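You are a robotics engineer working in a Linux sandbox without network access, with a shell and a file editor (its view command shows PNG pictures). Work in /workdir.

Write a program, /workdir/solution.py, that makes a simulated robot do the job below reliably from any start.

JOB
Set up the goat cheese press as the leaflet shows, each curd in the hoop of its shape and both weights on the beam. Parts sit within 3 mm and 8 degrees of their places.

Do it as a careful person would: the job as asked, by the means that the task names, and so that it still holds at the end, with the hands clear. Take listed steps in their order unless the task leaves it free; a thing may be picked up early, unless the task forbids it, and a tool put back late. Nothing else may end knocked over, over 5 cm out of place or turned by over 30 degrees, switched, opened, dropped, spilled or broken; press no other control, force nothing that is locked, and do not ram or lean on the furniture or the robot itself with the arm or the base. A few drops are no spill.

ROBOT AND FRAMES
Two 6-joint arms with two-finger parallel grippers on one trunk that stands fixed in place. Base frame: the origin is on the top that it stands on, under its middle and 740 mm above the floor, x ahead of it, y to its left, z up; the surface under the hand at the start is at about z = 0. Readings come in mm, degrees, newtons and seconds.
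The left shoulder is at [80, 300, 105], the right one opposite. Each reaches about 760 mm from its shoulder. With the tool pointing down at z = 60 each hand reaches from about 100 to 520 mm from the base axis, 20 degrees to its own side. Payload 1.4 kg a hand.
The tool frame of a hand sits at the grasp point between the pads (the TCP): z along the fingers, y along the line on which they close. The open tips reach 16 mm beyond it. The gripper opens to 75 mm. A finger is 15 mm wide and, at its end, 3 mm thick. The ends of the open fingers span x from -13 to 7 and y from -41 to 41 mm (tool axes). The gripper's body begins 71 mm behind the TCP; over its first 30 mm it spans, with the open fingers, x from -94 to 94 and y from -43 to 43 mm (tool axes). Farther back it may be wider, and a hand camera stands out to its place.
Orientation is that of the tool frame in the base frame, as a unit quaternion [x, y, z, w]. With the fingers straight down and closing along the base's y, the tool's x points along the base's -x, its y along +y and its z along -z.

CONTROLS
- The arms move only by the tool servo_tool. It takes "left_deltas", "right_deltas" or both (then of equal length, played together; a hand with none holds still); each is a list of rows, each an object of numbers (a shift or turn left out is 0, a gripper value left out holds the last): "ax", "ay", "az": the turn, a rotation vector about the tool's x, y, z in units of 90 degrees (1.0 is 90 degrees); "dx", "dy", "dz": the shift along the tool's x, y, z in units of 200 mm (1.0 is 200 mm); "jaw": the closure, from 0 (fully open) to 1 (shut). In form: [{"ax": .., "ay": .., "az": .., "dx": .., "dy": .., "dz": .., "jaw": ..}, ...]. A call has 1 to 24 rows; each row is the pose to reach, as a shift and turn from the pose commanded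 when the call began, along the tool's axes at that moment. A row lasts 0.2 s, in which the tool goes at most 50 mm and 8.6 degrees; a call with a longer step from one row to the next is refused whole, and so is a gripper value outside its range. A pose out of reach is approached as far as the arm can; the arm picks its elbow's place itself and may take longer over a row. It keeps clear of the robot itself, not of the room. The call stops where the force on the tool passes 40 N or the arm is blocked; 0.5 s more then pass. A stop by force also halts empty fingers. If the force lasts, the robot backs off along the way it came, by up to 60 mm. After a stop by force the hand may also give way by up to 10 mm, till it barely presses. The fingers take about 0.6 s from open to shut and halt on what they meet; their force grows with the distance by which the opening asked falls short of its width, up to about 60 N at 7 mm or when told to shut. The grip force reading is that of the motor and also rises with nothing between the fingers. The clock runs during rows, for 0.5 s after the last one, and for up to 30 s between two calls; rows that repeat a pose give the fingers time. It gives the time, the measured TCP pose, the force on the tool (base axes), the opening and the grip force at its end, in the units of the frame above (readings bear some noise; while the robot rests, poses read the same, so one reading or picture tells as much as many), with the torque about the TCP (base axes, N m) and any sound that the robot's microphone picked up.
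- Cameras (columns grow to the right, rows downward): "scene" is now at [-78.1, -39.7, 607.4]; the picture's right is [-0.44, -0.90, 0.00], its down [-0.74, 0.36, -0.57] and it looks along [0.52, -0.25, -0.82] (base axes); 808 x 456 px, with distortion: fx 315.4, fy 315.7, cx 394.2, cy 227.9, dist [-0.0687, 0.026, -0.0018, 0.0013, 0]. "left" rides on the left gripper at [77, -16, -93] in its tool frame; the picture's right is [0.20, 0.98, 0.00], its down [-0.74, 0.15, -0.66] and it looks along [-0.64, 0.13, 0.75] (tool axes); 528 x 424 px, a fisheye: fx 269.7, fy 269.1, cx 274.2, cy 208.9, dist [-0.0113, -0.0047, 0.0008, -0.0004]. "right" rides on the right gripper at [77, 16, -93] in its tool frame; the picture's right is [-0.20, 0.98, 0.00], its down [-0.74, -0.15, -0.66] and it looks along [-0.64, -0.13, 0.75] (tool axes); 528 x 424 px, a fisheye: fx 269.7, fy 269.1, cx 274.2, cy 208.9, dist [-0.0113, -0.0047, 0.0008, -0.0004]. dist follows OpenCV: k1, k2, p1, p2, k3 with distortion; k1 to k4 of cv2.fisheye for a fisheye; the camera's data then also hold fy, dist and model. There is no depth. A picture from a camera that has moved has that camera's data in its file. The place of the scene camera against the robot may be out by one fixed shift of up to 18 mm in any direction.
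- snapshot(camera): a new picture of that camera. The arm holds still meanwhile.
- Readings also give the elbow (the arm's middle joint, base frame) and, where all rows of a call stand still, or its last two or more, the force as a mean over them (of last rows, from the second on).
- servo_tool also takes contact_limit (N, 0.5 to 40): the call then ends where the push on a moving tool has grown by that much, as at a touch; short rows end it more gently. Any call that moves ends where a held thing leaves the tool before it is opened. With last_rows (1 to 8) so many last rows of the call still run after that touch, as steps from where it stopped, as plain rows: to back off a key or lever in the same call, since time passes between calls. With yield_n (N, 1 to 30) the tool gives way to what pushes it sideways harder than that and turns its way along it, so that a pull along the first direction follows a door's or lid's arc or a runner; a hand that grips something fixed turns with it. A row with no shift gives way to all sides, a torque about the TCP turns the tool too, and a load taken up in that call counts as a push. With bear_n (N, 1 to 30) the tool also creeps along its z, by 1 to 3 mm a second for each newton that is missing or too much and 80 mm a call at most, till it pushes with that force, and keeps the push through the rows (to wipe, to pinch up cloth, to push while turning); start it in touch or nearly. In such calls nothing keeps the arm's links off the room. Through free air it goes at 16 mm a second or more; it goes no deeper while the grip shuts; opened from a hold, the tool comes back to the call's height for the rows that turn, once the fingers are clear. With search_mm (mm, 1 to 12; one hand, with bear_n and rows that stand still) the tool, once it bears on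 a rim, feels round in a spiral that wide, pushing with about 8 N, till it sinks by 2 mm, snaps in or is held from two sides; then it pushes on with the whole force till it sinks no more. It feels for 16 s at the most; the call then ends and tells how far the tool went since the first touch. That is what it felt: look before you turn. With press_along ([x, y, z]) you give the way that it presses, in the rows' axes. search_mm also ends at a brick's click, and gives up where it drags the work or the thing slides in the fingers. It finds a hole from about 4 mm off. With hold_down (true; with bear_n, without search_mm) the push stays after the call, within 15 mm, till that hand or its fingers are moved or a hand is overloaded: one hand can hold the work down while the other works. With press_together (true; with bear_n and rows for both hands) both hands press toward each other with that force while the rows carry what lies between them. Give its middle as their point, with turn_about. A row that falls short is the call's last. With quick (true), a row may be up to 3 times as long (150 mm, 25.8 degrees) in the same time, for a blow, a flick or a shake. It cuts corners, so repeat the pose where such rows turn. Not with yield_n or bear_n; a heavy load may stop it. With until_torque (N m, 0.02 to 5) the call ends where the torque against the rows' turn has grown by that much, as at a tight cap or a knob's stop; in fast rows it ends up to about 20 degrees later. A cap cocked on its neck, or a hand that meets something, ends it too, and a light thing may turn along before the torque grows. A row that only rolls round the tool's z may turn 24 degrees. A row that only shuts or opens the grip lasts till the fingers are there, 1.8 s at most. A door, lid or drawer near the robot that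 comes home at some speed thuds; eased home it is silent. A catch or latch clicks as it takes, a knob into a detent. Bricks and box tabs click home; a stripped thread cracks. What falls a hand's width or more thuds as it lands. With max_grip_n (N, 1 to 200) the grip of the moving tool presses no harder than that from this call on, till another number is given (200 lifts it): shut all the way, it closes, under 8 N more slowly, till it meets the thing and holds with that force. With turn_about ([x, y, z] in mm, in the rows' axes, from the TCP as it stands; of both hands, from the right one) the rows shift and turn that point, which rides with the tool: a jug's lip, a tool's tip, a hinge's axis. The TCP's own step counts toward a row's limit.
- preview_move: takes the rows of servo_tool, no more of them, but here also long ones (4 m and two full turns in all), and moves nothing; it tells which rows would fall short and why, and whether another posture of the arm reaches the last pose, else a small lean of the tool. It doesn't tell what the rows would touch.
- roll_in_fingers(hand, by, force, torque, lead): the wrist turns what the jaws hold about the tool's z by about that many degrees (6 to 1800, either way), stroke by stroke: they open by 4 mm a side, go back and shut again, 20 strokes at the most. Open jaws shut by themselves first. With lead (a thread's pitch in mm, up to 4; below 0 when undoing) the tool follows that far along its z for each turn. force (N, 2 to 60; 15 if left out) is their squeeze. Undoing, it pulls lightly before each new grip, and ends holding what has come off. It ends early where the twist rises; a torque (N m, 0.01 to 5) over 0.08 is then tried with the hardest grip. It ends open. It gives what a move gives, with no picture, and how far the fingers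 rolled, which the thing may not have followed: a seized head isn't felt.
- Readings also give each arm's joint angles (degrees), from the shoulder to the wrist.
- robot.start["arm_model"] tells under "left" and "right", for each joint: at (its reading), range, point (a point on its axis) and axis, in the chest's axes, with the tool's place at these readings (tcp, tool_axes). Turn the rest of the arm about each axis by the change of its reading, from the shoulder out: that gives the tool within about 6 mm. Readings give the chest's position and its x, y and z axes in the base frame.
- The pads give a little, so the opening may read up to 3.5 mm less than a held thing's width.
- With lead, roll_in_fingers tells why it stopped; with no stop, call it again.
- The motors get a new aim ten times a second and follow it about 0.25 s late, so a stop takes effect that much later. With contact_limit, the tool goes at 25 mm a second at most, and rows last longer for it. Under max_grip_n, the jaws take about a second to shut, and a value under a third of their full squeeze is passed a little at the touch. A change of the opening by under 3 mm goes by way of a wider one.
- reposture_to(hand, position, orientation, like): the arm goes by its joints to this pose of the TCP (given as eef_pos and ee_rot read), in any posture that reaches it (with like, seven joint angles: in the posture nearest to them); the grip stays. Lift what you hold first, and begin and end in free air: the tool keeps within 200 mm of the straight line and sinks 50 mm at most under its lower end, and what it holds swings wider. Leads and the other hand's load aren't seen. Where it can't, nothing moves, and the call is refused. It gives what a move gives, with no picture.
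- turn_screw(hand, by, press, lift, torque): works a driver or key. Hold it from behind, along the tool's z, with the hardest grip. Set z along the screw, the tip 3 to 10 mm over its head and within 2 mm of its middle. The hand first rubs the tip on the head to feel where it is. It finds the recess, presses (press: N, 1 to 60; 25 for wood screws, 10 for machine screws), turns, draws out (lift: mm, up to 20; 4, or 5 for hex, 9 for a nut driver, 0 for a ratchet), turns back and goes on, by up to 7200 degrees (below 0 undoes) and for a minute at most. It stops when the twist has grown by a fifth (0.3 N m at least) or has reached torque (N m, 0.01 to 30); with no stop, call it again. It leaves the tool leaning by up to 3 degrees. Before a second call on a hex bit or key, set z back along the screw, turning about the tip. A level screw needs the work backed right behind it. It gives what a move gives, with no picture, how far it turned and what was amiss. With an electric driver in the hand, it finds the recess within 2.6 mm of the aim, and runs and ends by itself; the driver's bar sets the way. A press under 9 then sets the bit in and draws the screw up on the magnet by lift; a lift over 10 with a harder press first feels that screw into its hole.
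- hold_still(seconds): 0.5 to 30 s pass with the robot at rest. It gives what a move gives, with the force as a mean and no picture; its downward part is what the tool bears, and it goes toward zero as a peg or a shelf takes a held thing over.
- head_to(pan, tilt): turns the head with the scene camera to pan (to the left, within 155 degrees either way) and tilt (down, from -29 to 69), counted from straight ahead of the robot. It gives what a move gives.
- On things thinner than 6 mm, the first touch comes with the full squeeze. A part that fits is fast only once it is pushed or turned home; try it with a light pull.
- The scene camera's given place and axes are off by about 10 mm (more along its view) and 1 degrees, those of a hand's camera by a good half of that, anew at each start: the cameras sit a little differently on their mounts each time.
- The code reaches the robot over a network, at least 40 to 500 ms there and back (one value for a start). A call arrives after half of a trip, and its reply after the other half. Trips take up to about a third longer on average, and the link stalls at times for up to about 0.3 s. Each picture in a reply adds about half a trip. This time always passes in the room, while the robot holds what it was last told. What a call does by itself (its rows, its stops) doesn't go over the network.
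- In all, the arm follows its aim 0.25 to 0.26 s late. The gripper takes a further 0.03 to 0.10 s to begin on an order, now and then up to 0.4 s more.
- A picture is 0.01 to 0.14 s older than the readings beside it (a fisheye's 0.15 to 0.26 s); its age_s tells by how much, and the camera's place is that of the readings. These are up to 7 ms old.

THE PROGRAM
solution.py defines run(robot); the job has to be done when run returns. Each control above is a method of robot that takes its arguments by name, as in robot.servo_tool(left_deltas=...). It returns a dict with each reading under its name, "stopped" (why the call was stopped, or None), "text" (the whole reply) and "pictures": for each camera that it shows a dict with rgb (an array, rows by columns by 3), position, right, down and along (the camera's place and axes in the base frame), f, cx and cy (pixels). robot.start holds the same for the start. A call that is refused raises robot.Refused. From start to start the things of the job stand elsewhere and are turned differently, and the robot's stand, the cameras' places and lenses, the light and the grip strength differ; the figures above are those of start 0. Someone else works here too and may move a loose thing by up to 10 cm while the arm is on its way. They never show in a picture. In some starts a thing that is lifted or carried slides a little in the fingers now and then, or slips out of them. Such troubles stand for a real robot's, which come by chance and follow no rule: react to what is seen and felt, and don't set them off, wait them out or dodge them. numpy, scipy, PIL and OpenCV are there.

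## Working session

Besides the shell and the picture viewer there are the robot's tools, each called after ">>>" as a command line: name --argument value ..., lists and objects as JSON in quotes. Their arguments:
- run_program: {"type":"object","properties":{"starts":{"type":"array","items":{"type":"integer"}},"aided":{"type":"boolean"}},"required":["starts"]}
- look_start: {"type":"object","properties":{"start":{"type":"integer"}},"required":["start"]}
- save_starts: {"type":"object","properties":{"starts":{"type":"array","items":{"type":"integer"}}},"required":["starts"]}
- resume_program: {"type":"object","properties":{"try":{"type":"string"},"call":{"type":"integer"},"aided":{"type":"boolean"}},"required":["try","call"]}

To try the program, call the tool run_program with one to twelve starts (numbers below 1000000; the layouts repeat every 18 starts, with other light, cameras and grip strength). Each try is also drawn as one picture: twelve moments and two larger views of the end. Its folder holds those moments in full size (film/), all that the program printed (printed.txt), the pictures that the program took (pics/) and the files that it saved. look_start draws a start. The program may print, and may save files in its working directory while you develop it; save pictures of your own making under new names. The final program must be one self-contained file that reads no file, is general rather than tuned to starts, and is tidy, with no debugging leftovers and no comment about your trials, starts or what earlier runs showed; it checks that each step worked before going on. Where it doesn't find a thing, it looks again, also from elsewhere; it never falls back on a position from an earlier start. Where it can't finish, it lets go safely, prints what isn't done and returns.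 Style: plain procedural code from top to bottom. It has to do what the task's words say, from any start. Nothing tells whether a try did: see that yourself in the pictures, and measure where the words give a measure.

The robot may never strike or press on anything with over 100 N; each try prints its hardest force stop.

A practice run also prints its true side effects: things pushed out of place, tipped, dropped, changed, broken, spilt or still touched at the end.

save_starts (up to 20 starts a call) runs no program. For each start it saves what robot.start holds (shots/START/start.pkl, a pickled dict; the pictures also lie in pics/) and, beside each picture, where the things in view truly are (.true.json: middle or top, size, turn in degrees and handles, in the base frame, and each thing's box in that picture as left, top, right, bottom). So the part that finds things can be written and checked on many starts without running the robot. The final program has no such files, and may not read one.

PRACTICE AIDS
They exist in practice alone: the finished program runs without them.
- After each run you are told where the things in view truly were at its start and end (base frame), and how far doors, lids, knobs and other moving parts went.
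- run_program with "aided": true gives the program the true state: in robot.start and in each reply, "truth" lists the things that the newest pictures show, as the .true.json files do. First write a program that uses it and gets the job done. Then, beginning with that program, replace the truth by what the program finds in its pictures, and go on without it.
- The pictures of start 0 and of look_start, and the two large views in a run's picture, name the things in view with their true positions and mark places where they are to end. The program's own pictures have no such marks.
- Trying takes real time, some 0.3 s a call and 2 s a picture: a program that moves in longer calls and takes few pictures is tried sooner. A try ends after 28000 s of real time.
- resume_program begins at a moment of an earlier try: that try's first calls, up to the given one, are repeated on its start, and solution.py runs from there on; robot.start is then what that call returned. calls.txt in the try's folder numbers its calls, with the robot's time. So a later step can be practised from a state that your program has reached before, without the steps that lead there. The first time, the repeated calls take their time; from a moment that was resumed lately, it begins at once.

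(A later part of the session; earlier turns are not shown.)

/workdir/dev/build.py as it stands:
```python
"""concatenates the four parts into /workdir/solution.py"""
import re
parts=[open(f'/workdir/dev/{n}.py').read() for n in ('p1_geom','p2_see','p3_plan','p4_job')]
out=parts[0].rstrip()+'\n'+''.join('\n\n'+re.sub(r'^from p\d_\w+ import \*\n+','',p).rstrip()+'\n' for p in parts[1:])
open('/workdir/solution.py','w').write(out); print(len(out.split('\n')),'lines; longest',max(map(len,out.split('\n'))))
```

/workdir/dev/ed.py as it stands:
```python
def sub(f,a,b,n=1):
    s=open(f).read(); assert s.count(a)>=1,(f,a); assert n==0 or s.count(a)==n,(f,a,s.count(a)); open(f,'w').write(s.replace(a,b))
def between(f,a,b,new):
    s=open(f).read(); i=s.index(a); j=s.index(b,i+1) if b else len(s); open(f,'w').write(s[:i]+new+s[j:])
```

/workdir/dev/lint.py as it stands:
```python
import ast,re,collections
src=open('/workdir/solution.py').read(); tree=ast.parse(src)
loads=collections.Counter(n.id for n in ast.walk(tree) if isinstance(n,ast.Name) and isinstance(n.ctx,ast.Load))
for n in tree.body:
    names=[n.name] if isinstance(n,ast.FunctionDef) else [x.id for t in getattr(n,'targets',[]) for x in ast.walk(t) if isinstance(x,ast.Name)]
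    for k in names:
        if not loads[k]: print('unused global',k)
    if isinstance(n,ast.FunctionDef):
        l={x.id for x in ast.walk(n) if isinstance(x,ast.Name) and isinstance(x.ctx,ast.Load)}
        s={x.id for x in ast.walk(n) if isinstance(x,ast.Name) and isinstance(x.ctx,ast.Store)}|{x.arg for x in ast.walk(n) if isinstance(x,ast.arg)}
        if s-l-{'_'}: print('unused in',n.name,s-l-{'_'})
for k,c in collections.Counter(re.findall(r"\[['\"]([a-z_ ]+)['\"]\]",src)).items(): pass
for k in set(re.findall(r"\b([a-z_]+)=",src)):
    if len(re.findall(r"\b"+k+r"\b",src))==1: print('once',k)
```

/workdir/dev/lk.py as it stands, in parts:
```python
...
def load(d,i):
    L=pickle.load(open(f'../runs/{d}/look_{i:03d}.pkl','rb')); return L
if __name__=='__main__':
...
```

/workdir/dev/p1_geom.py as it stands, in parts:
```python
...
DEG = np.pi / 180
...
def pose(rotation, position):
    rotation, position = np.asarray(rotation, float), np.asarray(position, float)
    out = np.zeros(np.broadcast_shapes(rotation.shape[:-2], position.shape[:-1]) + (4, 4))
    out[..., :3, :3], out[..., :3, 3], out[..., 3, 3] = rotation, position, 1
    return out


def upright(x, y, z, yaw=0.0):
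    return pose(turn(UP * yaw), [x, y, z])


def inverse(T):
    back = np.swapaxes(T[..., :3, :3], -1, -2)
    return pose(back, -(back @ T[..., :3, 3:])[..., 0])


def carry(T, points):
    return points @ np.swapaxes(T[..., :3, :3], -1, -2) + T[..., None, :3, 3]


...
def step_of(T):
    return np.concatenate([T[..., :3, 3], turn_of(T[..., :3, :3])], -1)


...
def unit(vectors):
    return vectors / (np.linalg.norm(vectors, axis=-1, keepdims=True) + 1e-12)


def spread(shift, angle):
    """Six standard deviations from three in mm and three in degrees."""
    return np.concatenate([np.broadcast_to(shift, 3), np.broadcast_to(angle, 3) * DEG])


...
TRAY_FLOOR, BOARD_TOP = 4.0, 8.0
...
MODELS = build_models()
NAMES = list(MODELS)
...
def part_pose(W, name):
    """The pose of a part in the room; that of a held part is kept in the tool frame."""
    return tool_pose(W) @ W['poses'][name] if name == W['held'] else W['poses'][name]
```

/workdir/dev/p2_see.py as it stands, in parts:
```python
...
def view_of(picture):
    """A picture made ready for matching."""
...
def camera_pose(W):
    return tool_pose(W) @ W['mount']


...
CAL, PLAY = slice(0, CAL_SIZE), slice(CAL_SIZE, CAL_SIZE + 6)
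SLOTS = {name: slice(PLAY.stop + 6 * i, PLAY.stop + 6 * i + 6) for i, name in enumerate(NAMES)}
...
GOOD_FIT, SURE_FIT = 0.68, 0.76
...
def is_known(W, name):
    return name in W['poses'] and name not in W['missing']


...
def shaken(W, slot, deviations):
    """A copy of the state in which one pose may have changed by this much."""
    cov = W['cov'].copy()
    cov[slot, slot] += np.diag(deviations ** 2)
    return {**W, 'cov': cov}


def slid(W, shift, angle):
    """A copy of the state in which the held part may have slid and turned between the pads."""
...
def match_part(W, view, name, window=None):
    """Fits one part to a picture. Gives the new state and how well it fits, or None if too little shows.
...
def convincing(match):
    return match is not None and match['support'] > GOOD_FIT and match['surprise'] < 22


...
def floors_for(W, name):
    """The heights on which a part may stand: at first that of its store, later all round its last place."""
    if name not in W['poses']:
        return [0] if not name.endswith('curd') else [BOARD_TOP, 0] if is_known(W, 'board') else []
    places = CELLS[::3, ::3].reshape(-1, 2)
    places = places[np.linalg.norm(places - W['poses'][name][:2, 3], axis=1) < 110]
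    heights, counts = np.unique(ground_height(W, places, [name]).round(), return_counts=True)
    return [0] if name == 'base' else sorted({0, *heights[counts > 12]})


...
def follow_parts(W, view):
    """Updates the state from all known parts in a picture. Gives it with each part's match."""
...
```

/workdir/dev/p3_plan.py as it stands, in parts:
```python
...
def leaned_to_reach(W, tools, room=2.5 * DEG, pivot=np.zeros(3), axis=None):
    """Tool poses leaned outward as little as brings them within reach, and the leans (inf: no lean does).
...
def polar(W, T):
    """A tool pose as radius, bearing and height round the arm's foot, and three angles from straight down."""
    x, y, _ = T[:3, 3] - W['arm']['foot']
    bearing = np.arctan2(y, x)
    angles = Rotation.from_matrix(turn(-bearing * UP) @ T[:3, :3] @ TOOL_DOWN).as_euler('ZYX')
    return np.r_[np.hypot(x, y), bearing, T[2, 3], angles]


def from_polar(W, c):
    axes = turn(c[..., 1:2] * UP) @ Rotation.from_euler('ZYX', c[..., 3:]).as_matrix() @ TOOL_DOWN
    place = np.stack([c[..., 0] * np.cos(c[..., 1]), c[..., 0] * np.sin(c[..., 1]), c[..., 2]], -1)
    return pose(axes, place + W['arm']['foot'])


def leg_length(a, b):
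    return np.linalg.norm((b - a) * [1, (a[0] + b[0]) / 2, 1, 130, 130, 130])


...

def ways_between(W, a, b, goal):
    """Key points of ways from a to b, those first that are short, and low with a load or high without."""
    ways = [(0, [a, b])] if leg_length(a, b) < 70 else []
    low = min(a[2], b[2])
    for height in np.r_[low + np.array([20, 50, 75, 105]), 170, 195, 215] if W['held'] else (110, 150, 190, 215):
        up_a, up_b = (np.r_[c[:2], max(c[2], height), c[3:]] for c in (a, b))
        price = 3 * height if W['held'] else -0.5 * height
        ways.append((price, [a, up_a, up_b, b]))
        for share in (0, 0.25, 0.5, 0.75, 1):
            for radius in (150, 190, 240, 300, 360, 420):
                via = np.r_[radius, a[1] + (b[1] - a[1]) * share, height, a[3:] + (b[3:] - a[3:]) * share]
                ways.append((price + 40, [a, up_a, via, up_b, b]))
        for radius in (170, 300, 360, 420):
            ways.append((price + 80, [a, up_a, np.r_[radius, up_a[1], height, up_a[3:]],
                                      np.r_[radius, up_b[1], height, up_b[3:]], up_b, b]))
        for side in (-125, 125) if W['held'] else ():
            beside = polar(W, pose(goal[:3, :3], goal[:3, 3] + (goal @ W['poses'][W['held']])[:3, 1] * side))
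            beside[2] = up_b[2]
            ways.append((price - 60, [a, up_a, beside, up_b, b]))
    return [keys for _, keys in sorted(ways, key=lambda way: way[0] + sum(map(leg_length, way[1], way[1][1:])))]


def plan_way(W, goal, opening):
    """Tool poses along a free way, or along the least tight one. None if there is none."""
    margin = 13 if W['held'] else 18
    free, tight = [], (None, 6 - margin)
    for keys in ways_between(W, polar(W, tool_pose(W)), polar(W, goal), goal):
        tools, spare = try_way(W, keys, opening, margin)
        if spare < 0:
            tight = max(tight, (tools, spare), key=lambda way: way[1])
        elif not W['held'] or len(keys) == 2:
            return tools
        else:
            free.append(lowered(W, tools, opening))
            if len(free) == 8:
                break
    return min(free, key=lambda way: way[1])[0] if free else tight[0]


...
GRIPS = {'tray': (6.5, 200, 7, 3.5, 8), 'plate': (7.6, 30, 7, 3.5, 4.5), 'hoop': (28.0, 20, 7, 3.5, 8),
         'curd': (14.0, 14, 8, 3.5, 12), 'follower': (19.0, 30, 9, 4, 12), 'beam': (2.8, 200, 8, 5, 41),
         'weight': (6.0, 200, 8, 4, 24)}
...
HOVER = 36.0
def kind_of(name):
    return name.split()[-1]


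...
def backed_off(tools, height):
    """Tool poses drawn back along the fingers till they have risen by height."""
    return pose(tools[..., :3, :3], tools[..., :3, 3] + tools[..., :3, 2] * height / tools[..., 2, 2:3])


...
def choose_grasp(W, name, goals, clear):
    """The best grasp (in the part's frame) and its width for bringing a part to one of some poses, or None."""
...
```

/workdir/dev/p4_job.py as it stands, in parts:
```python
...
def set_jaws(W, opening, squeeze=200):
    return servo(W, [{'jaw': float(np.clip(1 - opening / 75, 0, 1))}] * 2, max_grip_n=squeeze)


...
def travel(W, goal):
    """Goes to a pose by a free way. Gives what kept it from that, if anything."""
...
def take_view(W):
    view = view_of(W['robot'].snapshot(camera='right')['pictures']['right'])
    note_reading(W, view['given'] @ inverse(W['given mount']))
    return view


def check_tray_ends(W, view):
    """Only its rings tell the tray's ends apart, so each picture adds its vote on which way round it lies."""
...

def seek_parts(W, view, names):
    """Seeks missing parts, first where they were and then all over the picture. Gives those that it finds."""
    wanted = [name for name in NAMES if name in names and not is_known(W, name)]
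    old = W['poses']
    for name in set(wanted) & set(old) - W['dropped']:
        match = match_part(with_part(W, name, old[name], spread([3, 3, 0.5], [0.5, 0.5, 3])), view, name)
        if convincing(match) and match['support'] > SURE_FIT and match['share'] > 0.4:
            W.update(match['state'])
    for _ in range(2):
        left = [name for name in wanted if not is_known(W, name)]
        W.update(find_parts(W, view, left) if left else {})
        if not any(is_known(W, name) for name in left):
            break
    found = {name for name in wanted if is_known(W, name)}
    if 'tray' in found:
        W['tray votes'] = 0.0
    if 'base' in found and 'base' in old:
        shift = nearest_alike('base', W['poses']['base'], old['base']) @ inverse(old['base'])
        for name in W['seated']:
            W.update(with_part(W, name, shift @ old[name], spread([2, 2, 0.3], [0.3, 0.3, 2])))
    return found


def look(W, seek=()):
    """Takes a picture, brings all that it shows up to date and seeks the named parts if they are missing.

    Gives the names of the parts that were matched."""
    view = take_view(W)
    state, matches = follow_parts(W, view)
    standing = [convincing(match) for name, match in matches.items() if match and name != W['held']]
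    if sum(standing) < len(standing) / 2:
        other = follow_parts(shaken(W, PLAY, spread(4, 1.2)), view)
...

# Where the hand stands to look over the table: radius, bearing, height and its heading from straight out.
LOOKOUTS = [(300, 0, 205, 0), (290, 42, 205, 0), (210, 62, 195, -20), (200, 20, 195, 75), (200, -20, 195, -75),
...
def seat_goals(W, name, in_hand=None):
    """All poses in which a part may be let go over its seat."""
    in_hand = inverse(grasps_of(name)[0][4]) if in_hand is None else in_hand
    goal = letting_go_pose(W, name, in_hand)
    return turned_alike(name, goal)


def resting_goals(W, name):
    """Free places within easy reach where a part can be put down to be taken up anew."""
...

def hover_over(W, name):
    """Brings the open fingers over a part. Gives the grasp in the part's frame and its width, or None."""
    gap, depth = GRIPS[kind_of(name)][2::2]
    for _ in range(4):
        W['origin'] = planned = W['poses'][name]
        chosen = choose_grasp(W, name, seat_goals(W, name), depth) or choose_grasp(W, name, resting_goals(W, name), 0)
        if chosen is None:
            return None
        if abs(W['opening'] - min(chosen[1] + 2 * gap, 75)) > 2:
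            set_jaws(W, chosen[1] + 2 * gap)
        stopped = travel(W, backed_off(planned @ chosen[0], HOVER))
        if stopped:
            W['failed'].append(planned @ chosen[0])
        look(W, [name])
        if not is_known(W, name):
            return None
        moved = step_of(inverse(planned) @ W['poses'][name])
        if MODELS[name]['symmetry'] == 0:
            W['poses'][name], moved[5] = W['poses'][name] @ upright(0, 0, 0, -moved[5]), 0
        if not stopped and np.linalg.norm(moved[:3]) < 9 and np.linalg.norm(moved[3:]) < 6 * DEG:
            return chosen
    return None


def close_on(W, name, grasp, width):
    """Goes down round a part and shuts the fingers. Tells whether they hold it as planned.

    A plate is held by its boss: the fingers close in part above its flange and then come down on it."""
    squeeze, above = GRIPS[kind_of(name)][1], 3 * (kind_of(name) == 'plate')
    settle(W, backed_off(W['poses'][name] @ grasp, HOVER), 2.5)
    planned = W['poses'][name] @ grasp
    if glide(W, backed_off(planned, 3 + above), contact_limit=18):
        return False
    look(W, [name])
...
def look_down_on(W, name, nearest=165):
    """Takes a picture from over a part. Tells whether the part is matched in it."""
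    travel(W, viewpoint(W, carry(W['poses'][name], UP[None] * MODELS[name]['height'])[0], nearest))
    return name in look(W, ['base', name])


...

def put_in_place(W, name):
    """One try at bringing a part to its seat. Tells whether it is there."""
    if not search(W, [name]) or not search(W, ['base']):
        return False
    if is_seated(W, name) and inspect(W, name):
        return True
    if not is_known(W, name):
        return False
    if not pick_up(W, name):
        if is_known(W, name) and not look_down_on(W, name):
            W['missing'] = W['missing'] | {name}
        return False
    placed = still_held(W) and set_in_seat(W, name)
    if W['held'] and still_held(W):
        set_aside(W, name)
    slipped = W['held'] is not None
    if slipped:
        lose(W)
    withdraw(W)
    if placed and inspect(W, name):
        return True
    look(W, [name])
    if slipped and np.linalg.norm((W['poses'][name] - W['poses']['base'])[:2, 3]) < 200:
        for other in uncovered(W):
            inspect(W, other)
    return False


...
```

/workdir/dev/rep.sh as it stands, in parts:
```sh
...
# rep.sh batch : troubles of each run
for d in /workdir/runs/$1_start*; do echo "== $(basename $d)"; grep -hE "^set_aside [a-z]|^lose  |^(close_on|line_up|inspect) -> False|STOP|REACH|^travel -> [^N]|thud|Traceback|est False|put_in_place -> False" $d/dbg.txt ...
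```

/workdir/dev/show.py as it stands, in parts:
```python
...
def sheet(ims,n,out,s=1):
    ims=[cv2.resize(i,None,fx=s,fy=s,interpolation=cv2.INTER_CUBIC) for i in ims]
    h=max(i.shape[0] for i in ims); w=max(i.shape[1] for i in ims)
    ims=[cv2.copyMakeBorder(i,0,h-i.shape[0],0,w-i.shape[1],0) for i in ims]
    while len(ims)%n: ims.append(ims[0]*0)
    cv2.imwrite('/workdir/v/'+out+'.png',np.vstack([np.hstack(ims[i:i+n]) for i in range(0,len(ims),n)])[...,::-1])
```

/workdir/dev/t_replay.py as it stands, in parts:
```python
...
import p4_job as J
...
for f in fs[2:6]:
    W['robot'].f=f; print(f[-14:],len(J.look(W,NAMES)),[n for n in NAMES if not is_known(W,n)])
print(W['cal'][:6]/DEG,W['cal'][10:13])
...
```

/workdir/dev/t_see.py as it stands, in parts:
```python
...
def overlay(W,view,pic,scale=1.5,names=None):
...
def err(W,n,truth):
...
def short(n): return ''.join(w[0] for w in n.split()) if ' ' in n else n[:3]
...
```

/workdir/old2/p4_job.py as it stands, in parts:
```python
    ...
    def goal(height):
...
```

```bash
cd /workdir/dev; python3 - <<'E'
from ed import *
between('p3_plan.py','def ways_between(','def plan_way(','''def ways_over(W, a, up_a, up_b, b, height, goal):
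    """Prices and key points of ways that rise from a to up_a, pass at a height and sink from up_b to b."""
    ways = [(0, [a, up_a, up_b, b])]
    for share in (0, 0.25, 0.5, 0.75, 1):
        for radius in (150, 190, 240, 300, 360, 420):
            via = np.r_[radius, a[1] + (b[1] - a[1]) * share, height, a[3:] + (b[3:] - a[3:]) * share]
            ways.append((40, [a, up_a, via, up_b, b]))
    for radius in (170, 300, 360, 420):
        ways.append((80, [a, up_a, *[np.r_[radius, c[1], height, c[3:]] for c in (a, b)], up_b, b]))
    for side in (-125, 125) if W['held'] else ():
        beside = polar(W, pose(goal[:3, :3], goal[:3, 3] + (goal @ W['poses'][W['held']])[:3, 1] * side))
        beside[2] = up_b[2]
        ways.append((-60, [a, up_a, beside, up_b, b]))
    return ways


def ways_between(W, a, b, goal):
    """Key points of ways from a to b, those first that are short, and low with a load or high without.

    Last come those on which the hand leans far out, which bends the arm and so raises its elbow."""
    ways = [(0, [a, b])] if leg_length(a, b) < 70 else []
    low = min(a[2], b[2])
    for height in np.r_[low + np.array([20, 50, 75, 105]), 170, 195, 215] if W['held'] else (110, 150, 190, 215):
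        ups = np.array([np.r_[c[:2], max(c[2], height), c[3:]] for c in (a, b)])
        leaned = [polar(W, T) for T in leaned_to_reach(W, from_polar(W, ups), 14 * DEG)[0]]
        for extra, (up_a, up_b) in [(0, ups), (1000, leaned)]:
            extra += 3 * height if W['held'] else -0.5 * height
            ways += [(price + extra, keys) for price, keys in ways_over(W, a, up_a, up_b, b, height, goal)]
    return [keys for _, keys in sorted(ways, key=lambda way: way[0] + sum(map(leg_length, way[1], way[1][1:])))]


''')
sub('p2_see.py','''    """The heights on which a part may stand: at first that of its store, later all round its last place."""
    if name not in W['poses']:
        return [0] if not name.endswith('curd') else [BOARD_TOP, 0] if is_known(W, 'board') else []
''','''    """The heights on which a part may stand: at first that of its store, later all round its last place."""
    if name.endswith('curd') and not is_known(W, 'board'):
        return []
    if name not in W['poses']:
        return [BOARD_TOP, 0] if name.endswith('curd') else [0]
''')
sub('p2_see.py',"return [0] if name == 'base' else sorted(","return [0] if name in ('base', 'board') else sorted(")
between('p4_job.py','def look(W','# Where the hand stands','''def match_anew(W, view, name, match):
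    """Gives a part that didn't fit more freedom. Tells whether it is matched now."""
    if name == W['held']:
        looser = slid(W, 5, 7)
    elif name in W['seated']:
        looser = shaken(W, SLOTS[name], spread([1.5, 1.5, 2], 3))
    else:
        looser = shaken(W, SLOTS[name], spread([6, 6, 0], [0, 0, 8]))
    again = match_part(looser, view, name)
    if convincing(again) and (again['support'] > SURE_FIT or again['support'] > match['support'] + 0.15):
        W.update(again['state'])
        return True
    # Half of a held curd's edges may be too faint to show. It is enough that no other pose fits better.
    if name == W['held'] and kind_of(name) == 'curd' and again is not None:
        match = match_part(W, view, name)
        if match is not None and match['support'] > max(0.48, again['support'] - 0.08) and match['surprise'] < 10:
            W.update(match['state'])
            return True
    return False


def look(W, seek=()):
    """Takes a picture, brings all that it shows up to date and seeks the parts that are missing or named.

    Gives the names of the parts that were matched."""
    view = take_view(W)
    state, matches = follow_parts(W, view)
    standing = [convincing(match) for name, match in matches.items() if match and name != W['held']]
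    if sum(standing) < len(standing) / 2:
        other = follow_parts(shaken(W, PLAY, spread(4, 1.2)), view)
        if sum(map(convincing, other[1].values())) > sum(map(convincing, matches.values())) + 1:
            state, matches = other
    W.update(state)
    matched = {name for name, match in matches.items() if convincing(match)}
    for name, match in matches.items():
        if name in matched or match is None or name == 'leaflet':
            continue
        steep = unit(camera_pose(W)[:3, 3] - part_pose(W, name)[:3, 3])[2] > 0.5
        if match_anew(W, view, name, match):
            matched.add(name)
        elif match['support'] < 0.5 and match['share'] > 0.55 and steep and name not in W['seated'] | {W['held']}:
            W['missing'] = W['missing'] | {name}
    matched |= seek_parts(W, view, W['missing'].union(seek))
    if 'tray' in matched - W['seated'] - {W['held']}:
        check_tray_ends(W, view)
    return matched


''')
sub('p4_job.py','''    gap, depth = GRIPS[kind_of(name)][2::2]
    for _ in range(4):
''','''    gap, depth = GRIPS[kind_of(name)][2::2]
    seen_from_above = False
    for _ in range(4):
''')
sub('p4_job.py','''        look(W, [name])
        if not is_known(W, name):
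            return None
        moved =''','''        if name not in look(W) and not stopped and not seen_from_above:
            seen_from_above = is_known(W, name) and look_down_on(W, name)
            if not seen_from_above:
                W['missing'] = W['missing'] | {name}
            stopped = 'the part was not seen'
        if not is_known(W, name):
            return None
        moved =''')
E
grep -n "look(W" p4_job.py; OMP_NUM_THREADS=1 python3 t_way.py | grep -v "^Z" | cut -c1-220 | head -9
```

```text
165:def look(W, seek=()):
214:            look(W, names)
365:        if name not in look(W) and not stopped and not seen_from_above:
389:    look(W, [name])
424:    look(W)
444:        seen |= look(W)
474:        look(W)
497:    look(W)
515:    return name in look(W, ['base', name])
564:    look(W, [name])
[238.4   3.1 218.6  19.1 -14.8   0.2] [494.1 -16.2  59.7   7.5 -15.1  -0. ] [ 3.4 13.6] [  2.3  -8.6  90.6  84.6  85.  -25. ]
280 0 [1.5 1.5 1.5 1.5 1.5 1.5 1.5 1.5]
[[238.4   3.1 218.6  19.1 -14.8   0.2]
 [238.4   3.1 218.6  20.7 -26.1  -4.2]
 [494.1 -16.2 110.    7.7 -21.1  -0.8]
 [494.1 -16.2  59.7   7.5 -15.1  -0. ]]
[ 69.   73.5  77.   79.5  47.8  46.7  48.3  52.3  58.6  61.   65.2  71.   78.   85.5  93.5 101.6 109.3 117.   59.   62.7  67.6  73.6  78.1  82.4  87.5  86.3  77.7  68.6  59.2  49.3  45.8  41.9  35.4
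  26.3  17.9]
[14.8 18.6 22.5 26.4 26.2 26.  25.8 25.6 25.4 25.2 25.  24.8 24.6 24.3 24.1 23.9 23.7 23.5 23.3 23.1 22.9 22.7 22.5 22.3 22.1 21.9 21.7 21.5 21.3 21.1 19.9 18.7 17.5 16.3 15.1]
```

```bash
cd /workdir/dev; python3 - <<'E'
from ed import *
sub('p4_job.py','''def look(W, seek=()):
    """Takes a picture, brings all that it shows up to date and seeks the parts that are missing or named.
''','''def look(W):
    """Takes a picture, brings all that it shows up to date and seeks the parts that are missing.
''')
sub('p4_job.py',"seek_parts(W, view, W['missing'].union(seek))","seek_parts(W, view)")
sub('p4_job.py',"def seek_parts(W, view, names):","def seek_parts(W, view):")
sub('p4_job.py',"if name in names and not is_known(W, name)]","if not is_known(W, name)]")
sub('p4_job.py',"look(W, names)","look(W)")
sub('p4_job.py',"look(W, [name])","look(W)",2)
sub('p4_job.py',"look(W, ['base', name])","look(W)")
between('p4_job.py','def hover_over(','def close_on(','''def hover_over(W, name):
    """Brings the open fingers over a part. Gives the grasp in the part's frame and its width, or None.

    The part has to show where it is taken to be, from there or else from above."""
    gap, depth = GRIPS[kind_of(name)][2::2]
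    seen = False
    for _ in range(4):
        W['origin'] = planned = W['poses'][name]
        chosen = choose_grasp(W, name, seat_goals(W, name), depth) or choose_grasp(W, name, resting_goals(W, name), 0)
        if chosen is None:
            return None
        if abs(W['opening'] - min(chosen[1] + 2 * gap, 75)) > 2:
            set_jaws(W, chosen[1] + 2 * gap)
        stopped = travel(W, backed_off(planned @ chosen[0], HOVER))
        if stopped:
            W['failed'].append(planned @ chosen[0])
        seen |= name in look(W)
        if not is_known(W, name):
            return None
        if not seen and not stopped:
            seen = look_down_on(W, name)
            if not seen:
                return None
            continue
        moved = step_of(inverse(planned) @ W['poses'][name])
        if MODELS[name]['symmetry'] == 0:
            W['poses'][name], moved[5] = W['poses'][name] @ upright(0, 0, 0, -moved[5]), 0
        if not stopped and np.linalg.norm(moved[:3]) < 9 and np.linalg.norm(moved[3:]) < 6 * DEG:
            return chosen
    return None


''')
E
python3 build.py; python3 lint.py | grep -v once; sed -i 's/J.look(W,NAMES)/J.look(W)/' t_replay.py
cat > t_look.py <<'E'
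"""replays J.look on stored looks: run:look ..."""
from t_plan import *
import p4_job as J
for a in sys.argv[1:]:
    d,i=a.split(':'); L=pickle.load(open(f'../runs/{d}/look_{int(i):03d}.pkl','rb')); W=L['pre']
    class R:
        def snapshot(s,camera): return {'pictures':{'right':L['pic']}}
    W['robot']=R(); t0=time.time(); m=J.look(W); n=W['held']
    print(a,'held',n,n in m,sorted(map(short,m)),'missing',W['missing'],f'{time.time()-t0:.1f}s',{short(k):(err(W,k,L['truth'])-0).round(1).tolist() for k in ('tray',n) if k and err(W,k,L['truth']) is not None})
E
OMP_NUM_THREADS=1 python3 t_look.py 017_start42:71 017_start45:84 017_start49:79 017_start49:78 017_start50:86 017_start51:88 017_start44:7 017_start44:8 017_start44:12 012_start7:75 012_start7:6 013_start30:7
```

```text
1810 lines; longest 120
unused global run
017_start42:71 held round curd True ['bas', 'bea', 'lea', 'oh', 'rc', 'rf', 'rh', 'sw', 'tra'] missing set() 0.5s {'tra': [-5.3, 0.4, -0.6, -0.4], 'rc': [-3.9, -0.3, 0.2, 0.0]}
017_start45:84 held oval curd True ['bas', 'bea', 'boa', 'lea', 'oc', 'of', 'rc', 'rh', 'sh', 'sw', 'tra'] missing set() 0.9s {'tra': [4.7, -7.4, -0.8, 0.1], 'oc': [5.7, -6.9, 0.3, 0.1]}
017_start49:79 held oval curd True ['bas', 'bea', 'boa', 'lea', 'oc', 'of', 'rc', 'rh', 'sh', 'tra'] missing set() 0.7s {'tra': [-6.3, -3.4, -0.9, -0.6], 'oc': [-6.7, -3.4, 0.0, -1.1]}
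017_start49:78 held oval curd True ['bas', 'bea', 'boa', 'lea', 'oc', 'of', 'oh', 'rc', 'rh', 'sh', 'tra'] missing set() 0.6s {'tra': [-6.3, -3.4, -0.9, -0.6], 'oc': [-5.8, -2.7, 0.6, -1.5]}
017_start50:86 held oval curd True ['bas', 'bea', 'boa', 'oc', 'of', 'oh', 'rc', 'rh', 'sf', 'sh', 'sw', 'tra'] missing set() 0.7s {'tra': [13.9, -7.6, -0.6, -0.1], 'oc': [14.4, -6.4, -0.4, -0.5]}
017_start51:88 held oval curd True ['bas', 'bea', 'boa', 'fw', 'lea', 'oc', 'of', 'oh', 'rc', 'rh', 'sh', 'sw', 'tra'] missing set() 0.7s {'tra': [-4.7, -3.0, -0.7, -0.3], 'oc': [-4.6, -2.7, -0.4, 0.1]}
017_start44:7 held None False ['bas', 'oh', 'rf', 'sp', 'tra'] missing set() 1.7s {'tra': [-2.9, -2.8, -0.5, 0.6]}
017_start44:8 held None False ['bas', 'oh', 'sp', 'tra'] missing set() 0.6s {'tra': [-0.4, 13.4, -0.6, 0.6]}
017_start44:12 held None False ['bas', 'oh', 'rf', 'sf', 'sp'] missing set() 0.6s {'tra': [2.1, 27.1, -0.6, -0.3]}
012_start7:75 held None False ['rc'] missing {'oval curd', 'board'} 3.1s {'tra': [-1.4, 5.7, -0.8, 3.1]}
012_start7:6 held None False ['bas', 'bea', 'op', 'rc', 'rh', 'sc', 'sh', 'sw'] missing {'board'} 2.8s {'tra': [-0.9, 13.8, -0.6, 3.8]}
013_start30:7 held None False ['bea', 'fw', 'oc', 'of', 'op', 'rc', 'rh', 'sc', 'sh'] missing {'board'} 2.7s {'tra': [-9.9, 2.4, -0.5, 0.3]}
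```

```bash
cd /workdir/dev; cat > t_search.py <<'E'
"""replays the opening search of stored runs"""
from t_plan import *
import p4_job as J
for d in sorted(glob.glob(sys.argv[1])):
    txt=open(d+'/dbg.txt').read(); n=txt[:txt.index('put_in_place')].count(' L'); W=None; when={}; truth={}
    for i in range(1,n+1):
        L=pickle.load(open(f'{d}/look_{i:03d}.pkl','rb')); W=W or L['pre']; W.setdefault('failed',[])
        class R:
            def snapshot(s,camera): return {'pictures':{'right':L['pic']}}
        W['robot']=R(); J.look(W); truth.update({(t['name'],tuple(t['centre'])):t for t in L['truth']})
        for k in NAMES:
            if is_known(W,k): when.setdefault(k,i)
        if all(is_known(W,k) for k in NAMES): break
    es={k:err(W,k,list(truth.values())) for k in W['poses'] if k not in('leaflet','board')}; es={k:e for k,e in es.items() if e is not None}
    A=np.array([[[1,0,-W['poses'][k][1,3]],[0,1,W['poses'][k][0,3]]] for k in es]).reshape(-1,3); b=np.array([e[:2] for e in es.values()]).ravel(); x=np.linalg.lstsq(A,b,rcond=None)[0]; r=np.hypot(*(b-A@x).reshape(-1,2).T)
    off=np.round(carry(inverse(W['poses']['board']),np.array([W['poses'][k][:3,3] for k in W['poses'] if 'curd' in k]).reshape(-1,3))[:,0]) if 'board' in W['poses'] else ''
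    print(d[8:],f'{i}/{n} board@',when.get('board'),'unknown',[k for k in NAMES if not is_known(W,k)],'worst',short(list(es)[r.argmax()]),r.max().round(1),off,flush=True)
E
OMP_NUM_THREADS=1 python3 t_search.py '../runs/01[23]_start*' > /tmp/e1 & OMP_NUM_THREADS=1 python3 t_search.py '../runs/017_start*' >/tmp/e2; wait; cat /tmp/e1 /tmp/e2
```

```text
012_start0 6/6 board@ 5 unknown [] worst sh 2.3 [-103.  -18.   66.]
012_start3 6/6 board@ 5 unknown [] worst oh 2.7 [  0.  85. -85.]
012_start5 6/6 board@ 5 unknown [] worst fw 502.3 [-85.   0.  86.]
012_start6 6/12 board@ 5 unknown [] worst oh 1.9 [-83.  86.   1.]
012_start7 8/12 board@ 1 unknown [] worst oc 13.2 [-144.  -55.   30.]
012_start8 7/12 board@ 6 unknown [] worst sc 1.6 [-85.   0.  85.]
013_start19 6/6 board@ 1 unknown [] worst rh 1.9 [-86.  -1.  84.]
013_start27 7/7 board@ 6 unknown [] worst fw 482.1 [ 86.   1. -84.]
013_start28 7/12 board@ 5 unknown [] worst sw 415.3 [ -1. -86.  84.]
013_start29 5/5 board@ 1 unknown [] worst sc 2.5 [ -1. -85.  86.]
013_start30 10/12 board@ 5 unknown [] worst fw 472.1 [ -0.  85. -85.]
013_start31 6/12 board@ 1 unknown [] worst rh 2.2 [-84.   0.  85.]
017_start32 6/6 board@ 5 unknown [] worst fw 421.8 [ -1.  85. -86.]
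017_start41 7/7 board@ 5 unknown [] worst fw 502.4 [-85.  85.   0.]
017_start42 6/6 board@ 1 unknown [] worst oh 1.6 [-84.   1.  86.]
017_start43 7/7 board@ 1 unknown [] worst oh 1.8 [-85.   0.  86.]
017_start44 6/6 board@ 5 unknown [] worst rh 2.0 [  0.  85. -85.]
017_start45 7/7 board@ 5 unknown [] worst fw 482.1 [ 86.   1. -84.]
017_start46 7/7 board@ 5 unknown [] worst sw 414.9 [-86.  -1.  84.]
017_start47 5/6 board@ 1 unknown [] worst sc 2.0 [-85.  -0.  86.]
017_start48 7/7 board@ 5 unknown [] worst fw 472.1 [-86.  -1.  85.]
017_start49 6/6 board@ 1 unknown [] worst rh 2.5 [-84.   0.  85.]
017_start50 10/10 board@ 5 unknown [] worst sw 3.1 [ -1. -86.  85.]
017_start51 10/10 board@ 5 unknown [] worst rh 2.2 [-83.   2.  86.]
```

```bash
cd /workdir/dev; cat > t_board.py <<'E'
from t_plan import *
import p4_job as J
ims=[]
for d,show in (('012_start7',(1,5,6,7)),('012_start0',(5,6))):
    W=None
    for i in range(1,max(show)+1):
        L=pickle.load(open(f'../runs/{d}/look_{i:03d}.pkl','rb')); W=W or L['pre']; W.setdefault('failed',[])
        class R:
            def snapshot(s,camera): return {'pictures':{'right':L['pic']}}
        W['robot']=R(); J.look(W); v=view_of(L['pic'])
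        if 'board' in W['poses']:
            m=match_part(W,v,'board'); print(d,i,is_known(W,'board'),W['poses']['board'][:2,3].round(),m and (round(m['support'],2),round(m['share'],2)),np.sqrt(np.diag(W['cov'])[SLOTS['board']])[:2].round(1))
            if i in show: ims.append(overlay(W,v,L['pic'],1.0,[k for k in W['poses'] if k=='board' or 'curd' in k]))
sheet(ims,3,'a')
E
OMP_NUM_THREADS=1 python3 t_board.py
```

```text
012_start7 1 True [ 423. -741.] (np.float64(0.95), np.float64(0.61)) [20.1 13.9]
012_start7 2 True [ 406. -726.] None [10.3  9.5]
012_start7 3 True [ 407. -730.] None [9.5 8.5]
012_start7 4 True [ 407. -734.] None [8.9 7. ]
012_start7 5 True [ 404. -735.] (np.float64(0.48), np.float64(0.54)) [7.9 6.8]
012_start7 6 False [ 400. -735.] (np.float64(0.35), np.float64(0.69)) [7.1 6.1]
012_start7 7 False [ 405. -738.] (np.float64(0.71), np.float64(0.65)) [4.3 3.3]
012_start0 5 True [ 350. -740.] (np.float64(0.93), np.float64(0.47)) [6.5 4. ]
012_start0 6 True [ 348. -741.] (np.float64(0.61), np.float64(0.8)) [6.3 3.9]
```

View /workdir/v/a.png

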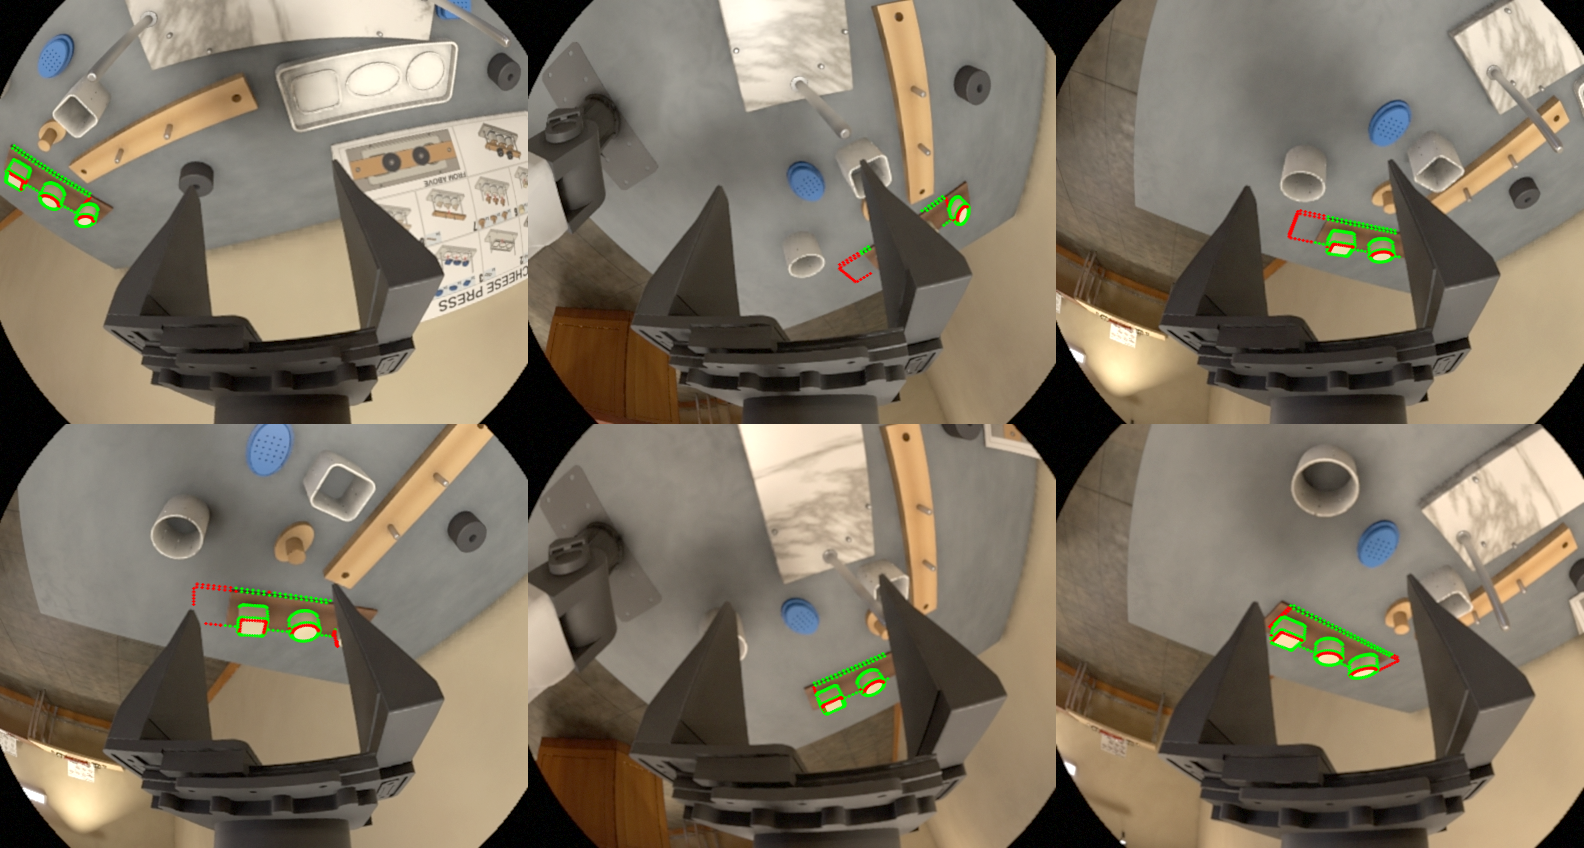

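```bash
cd /workdir; wc -l dev/p*.py
```

```text
  429 dev/p1_geom.py
  488 dev/p2_see.py
  303 dev/p3_plan.py
  592 dev/p4_job.py
 1812 total
```

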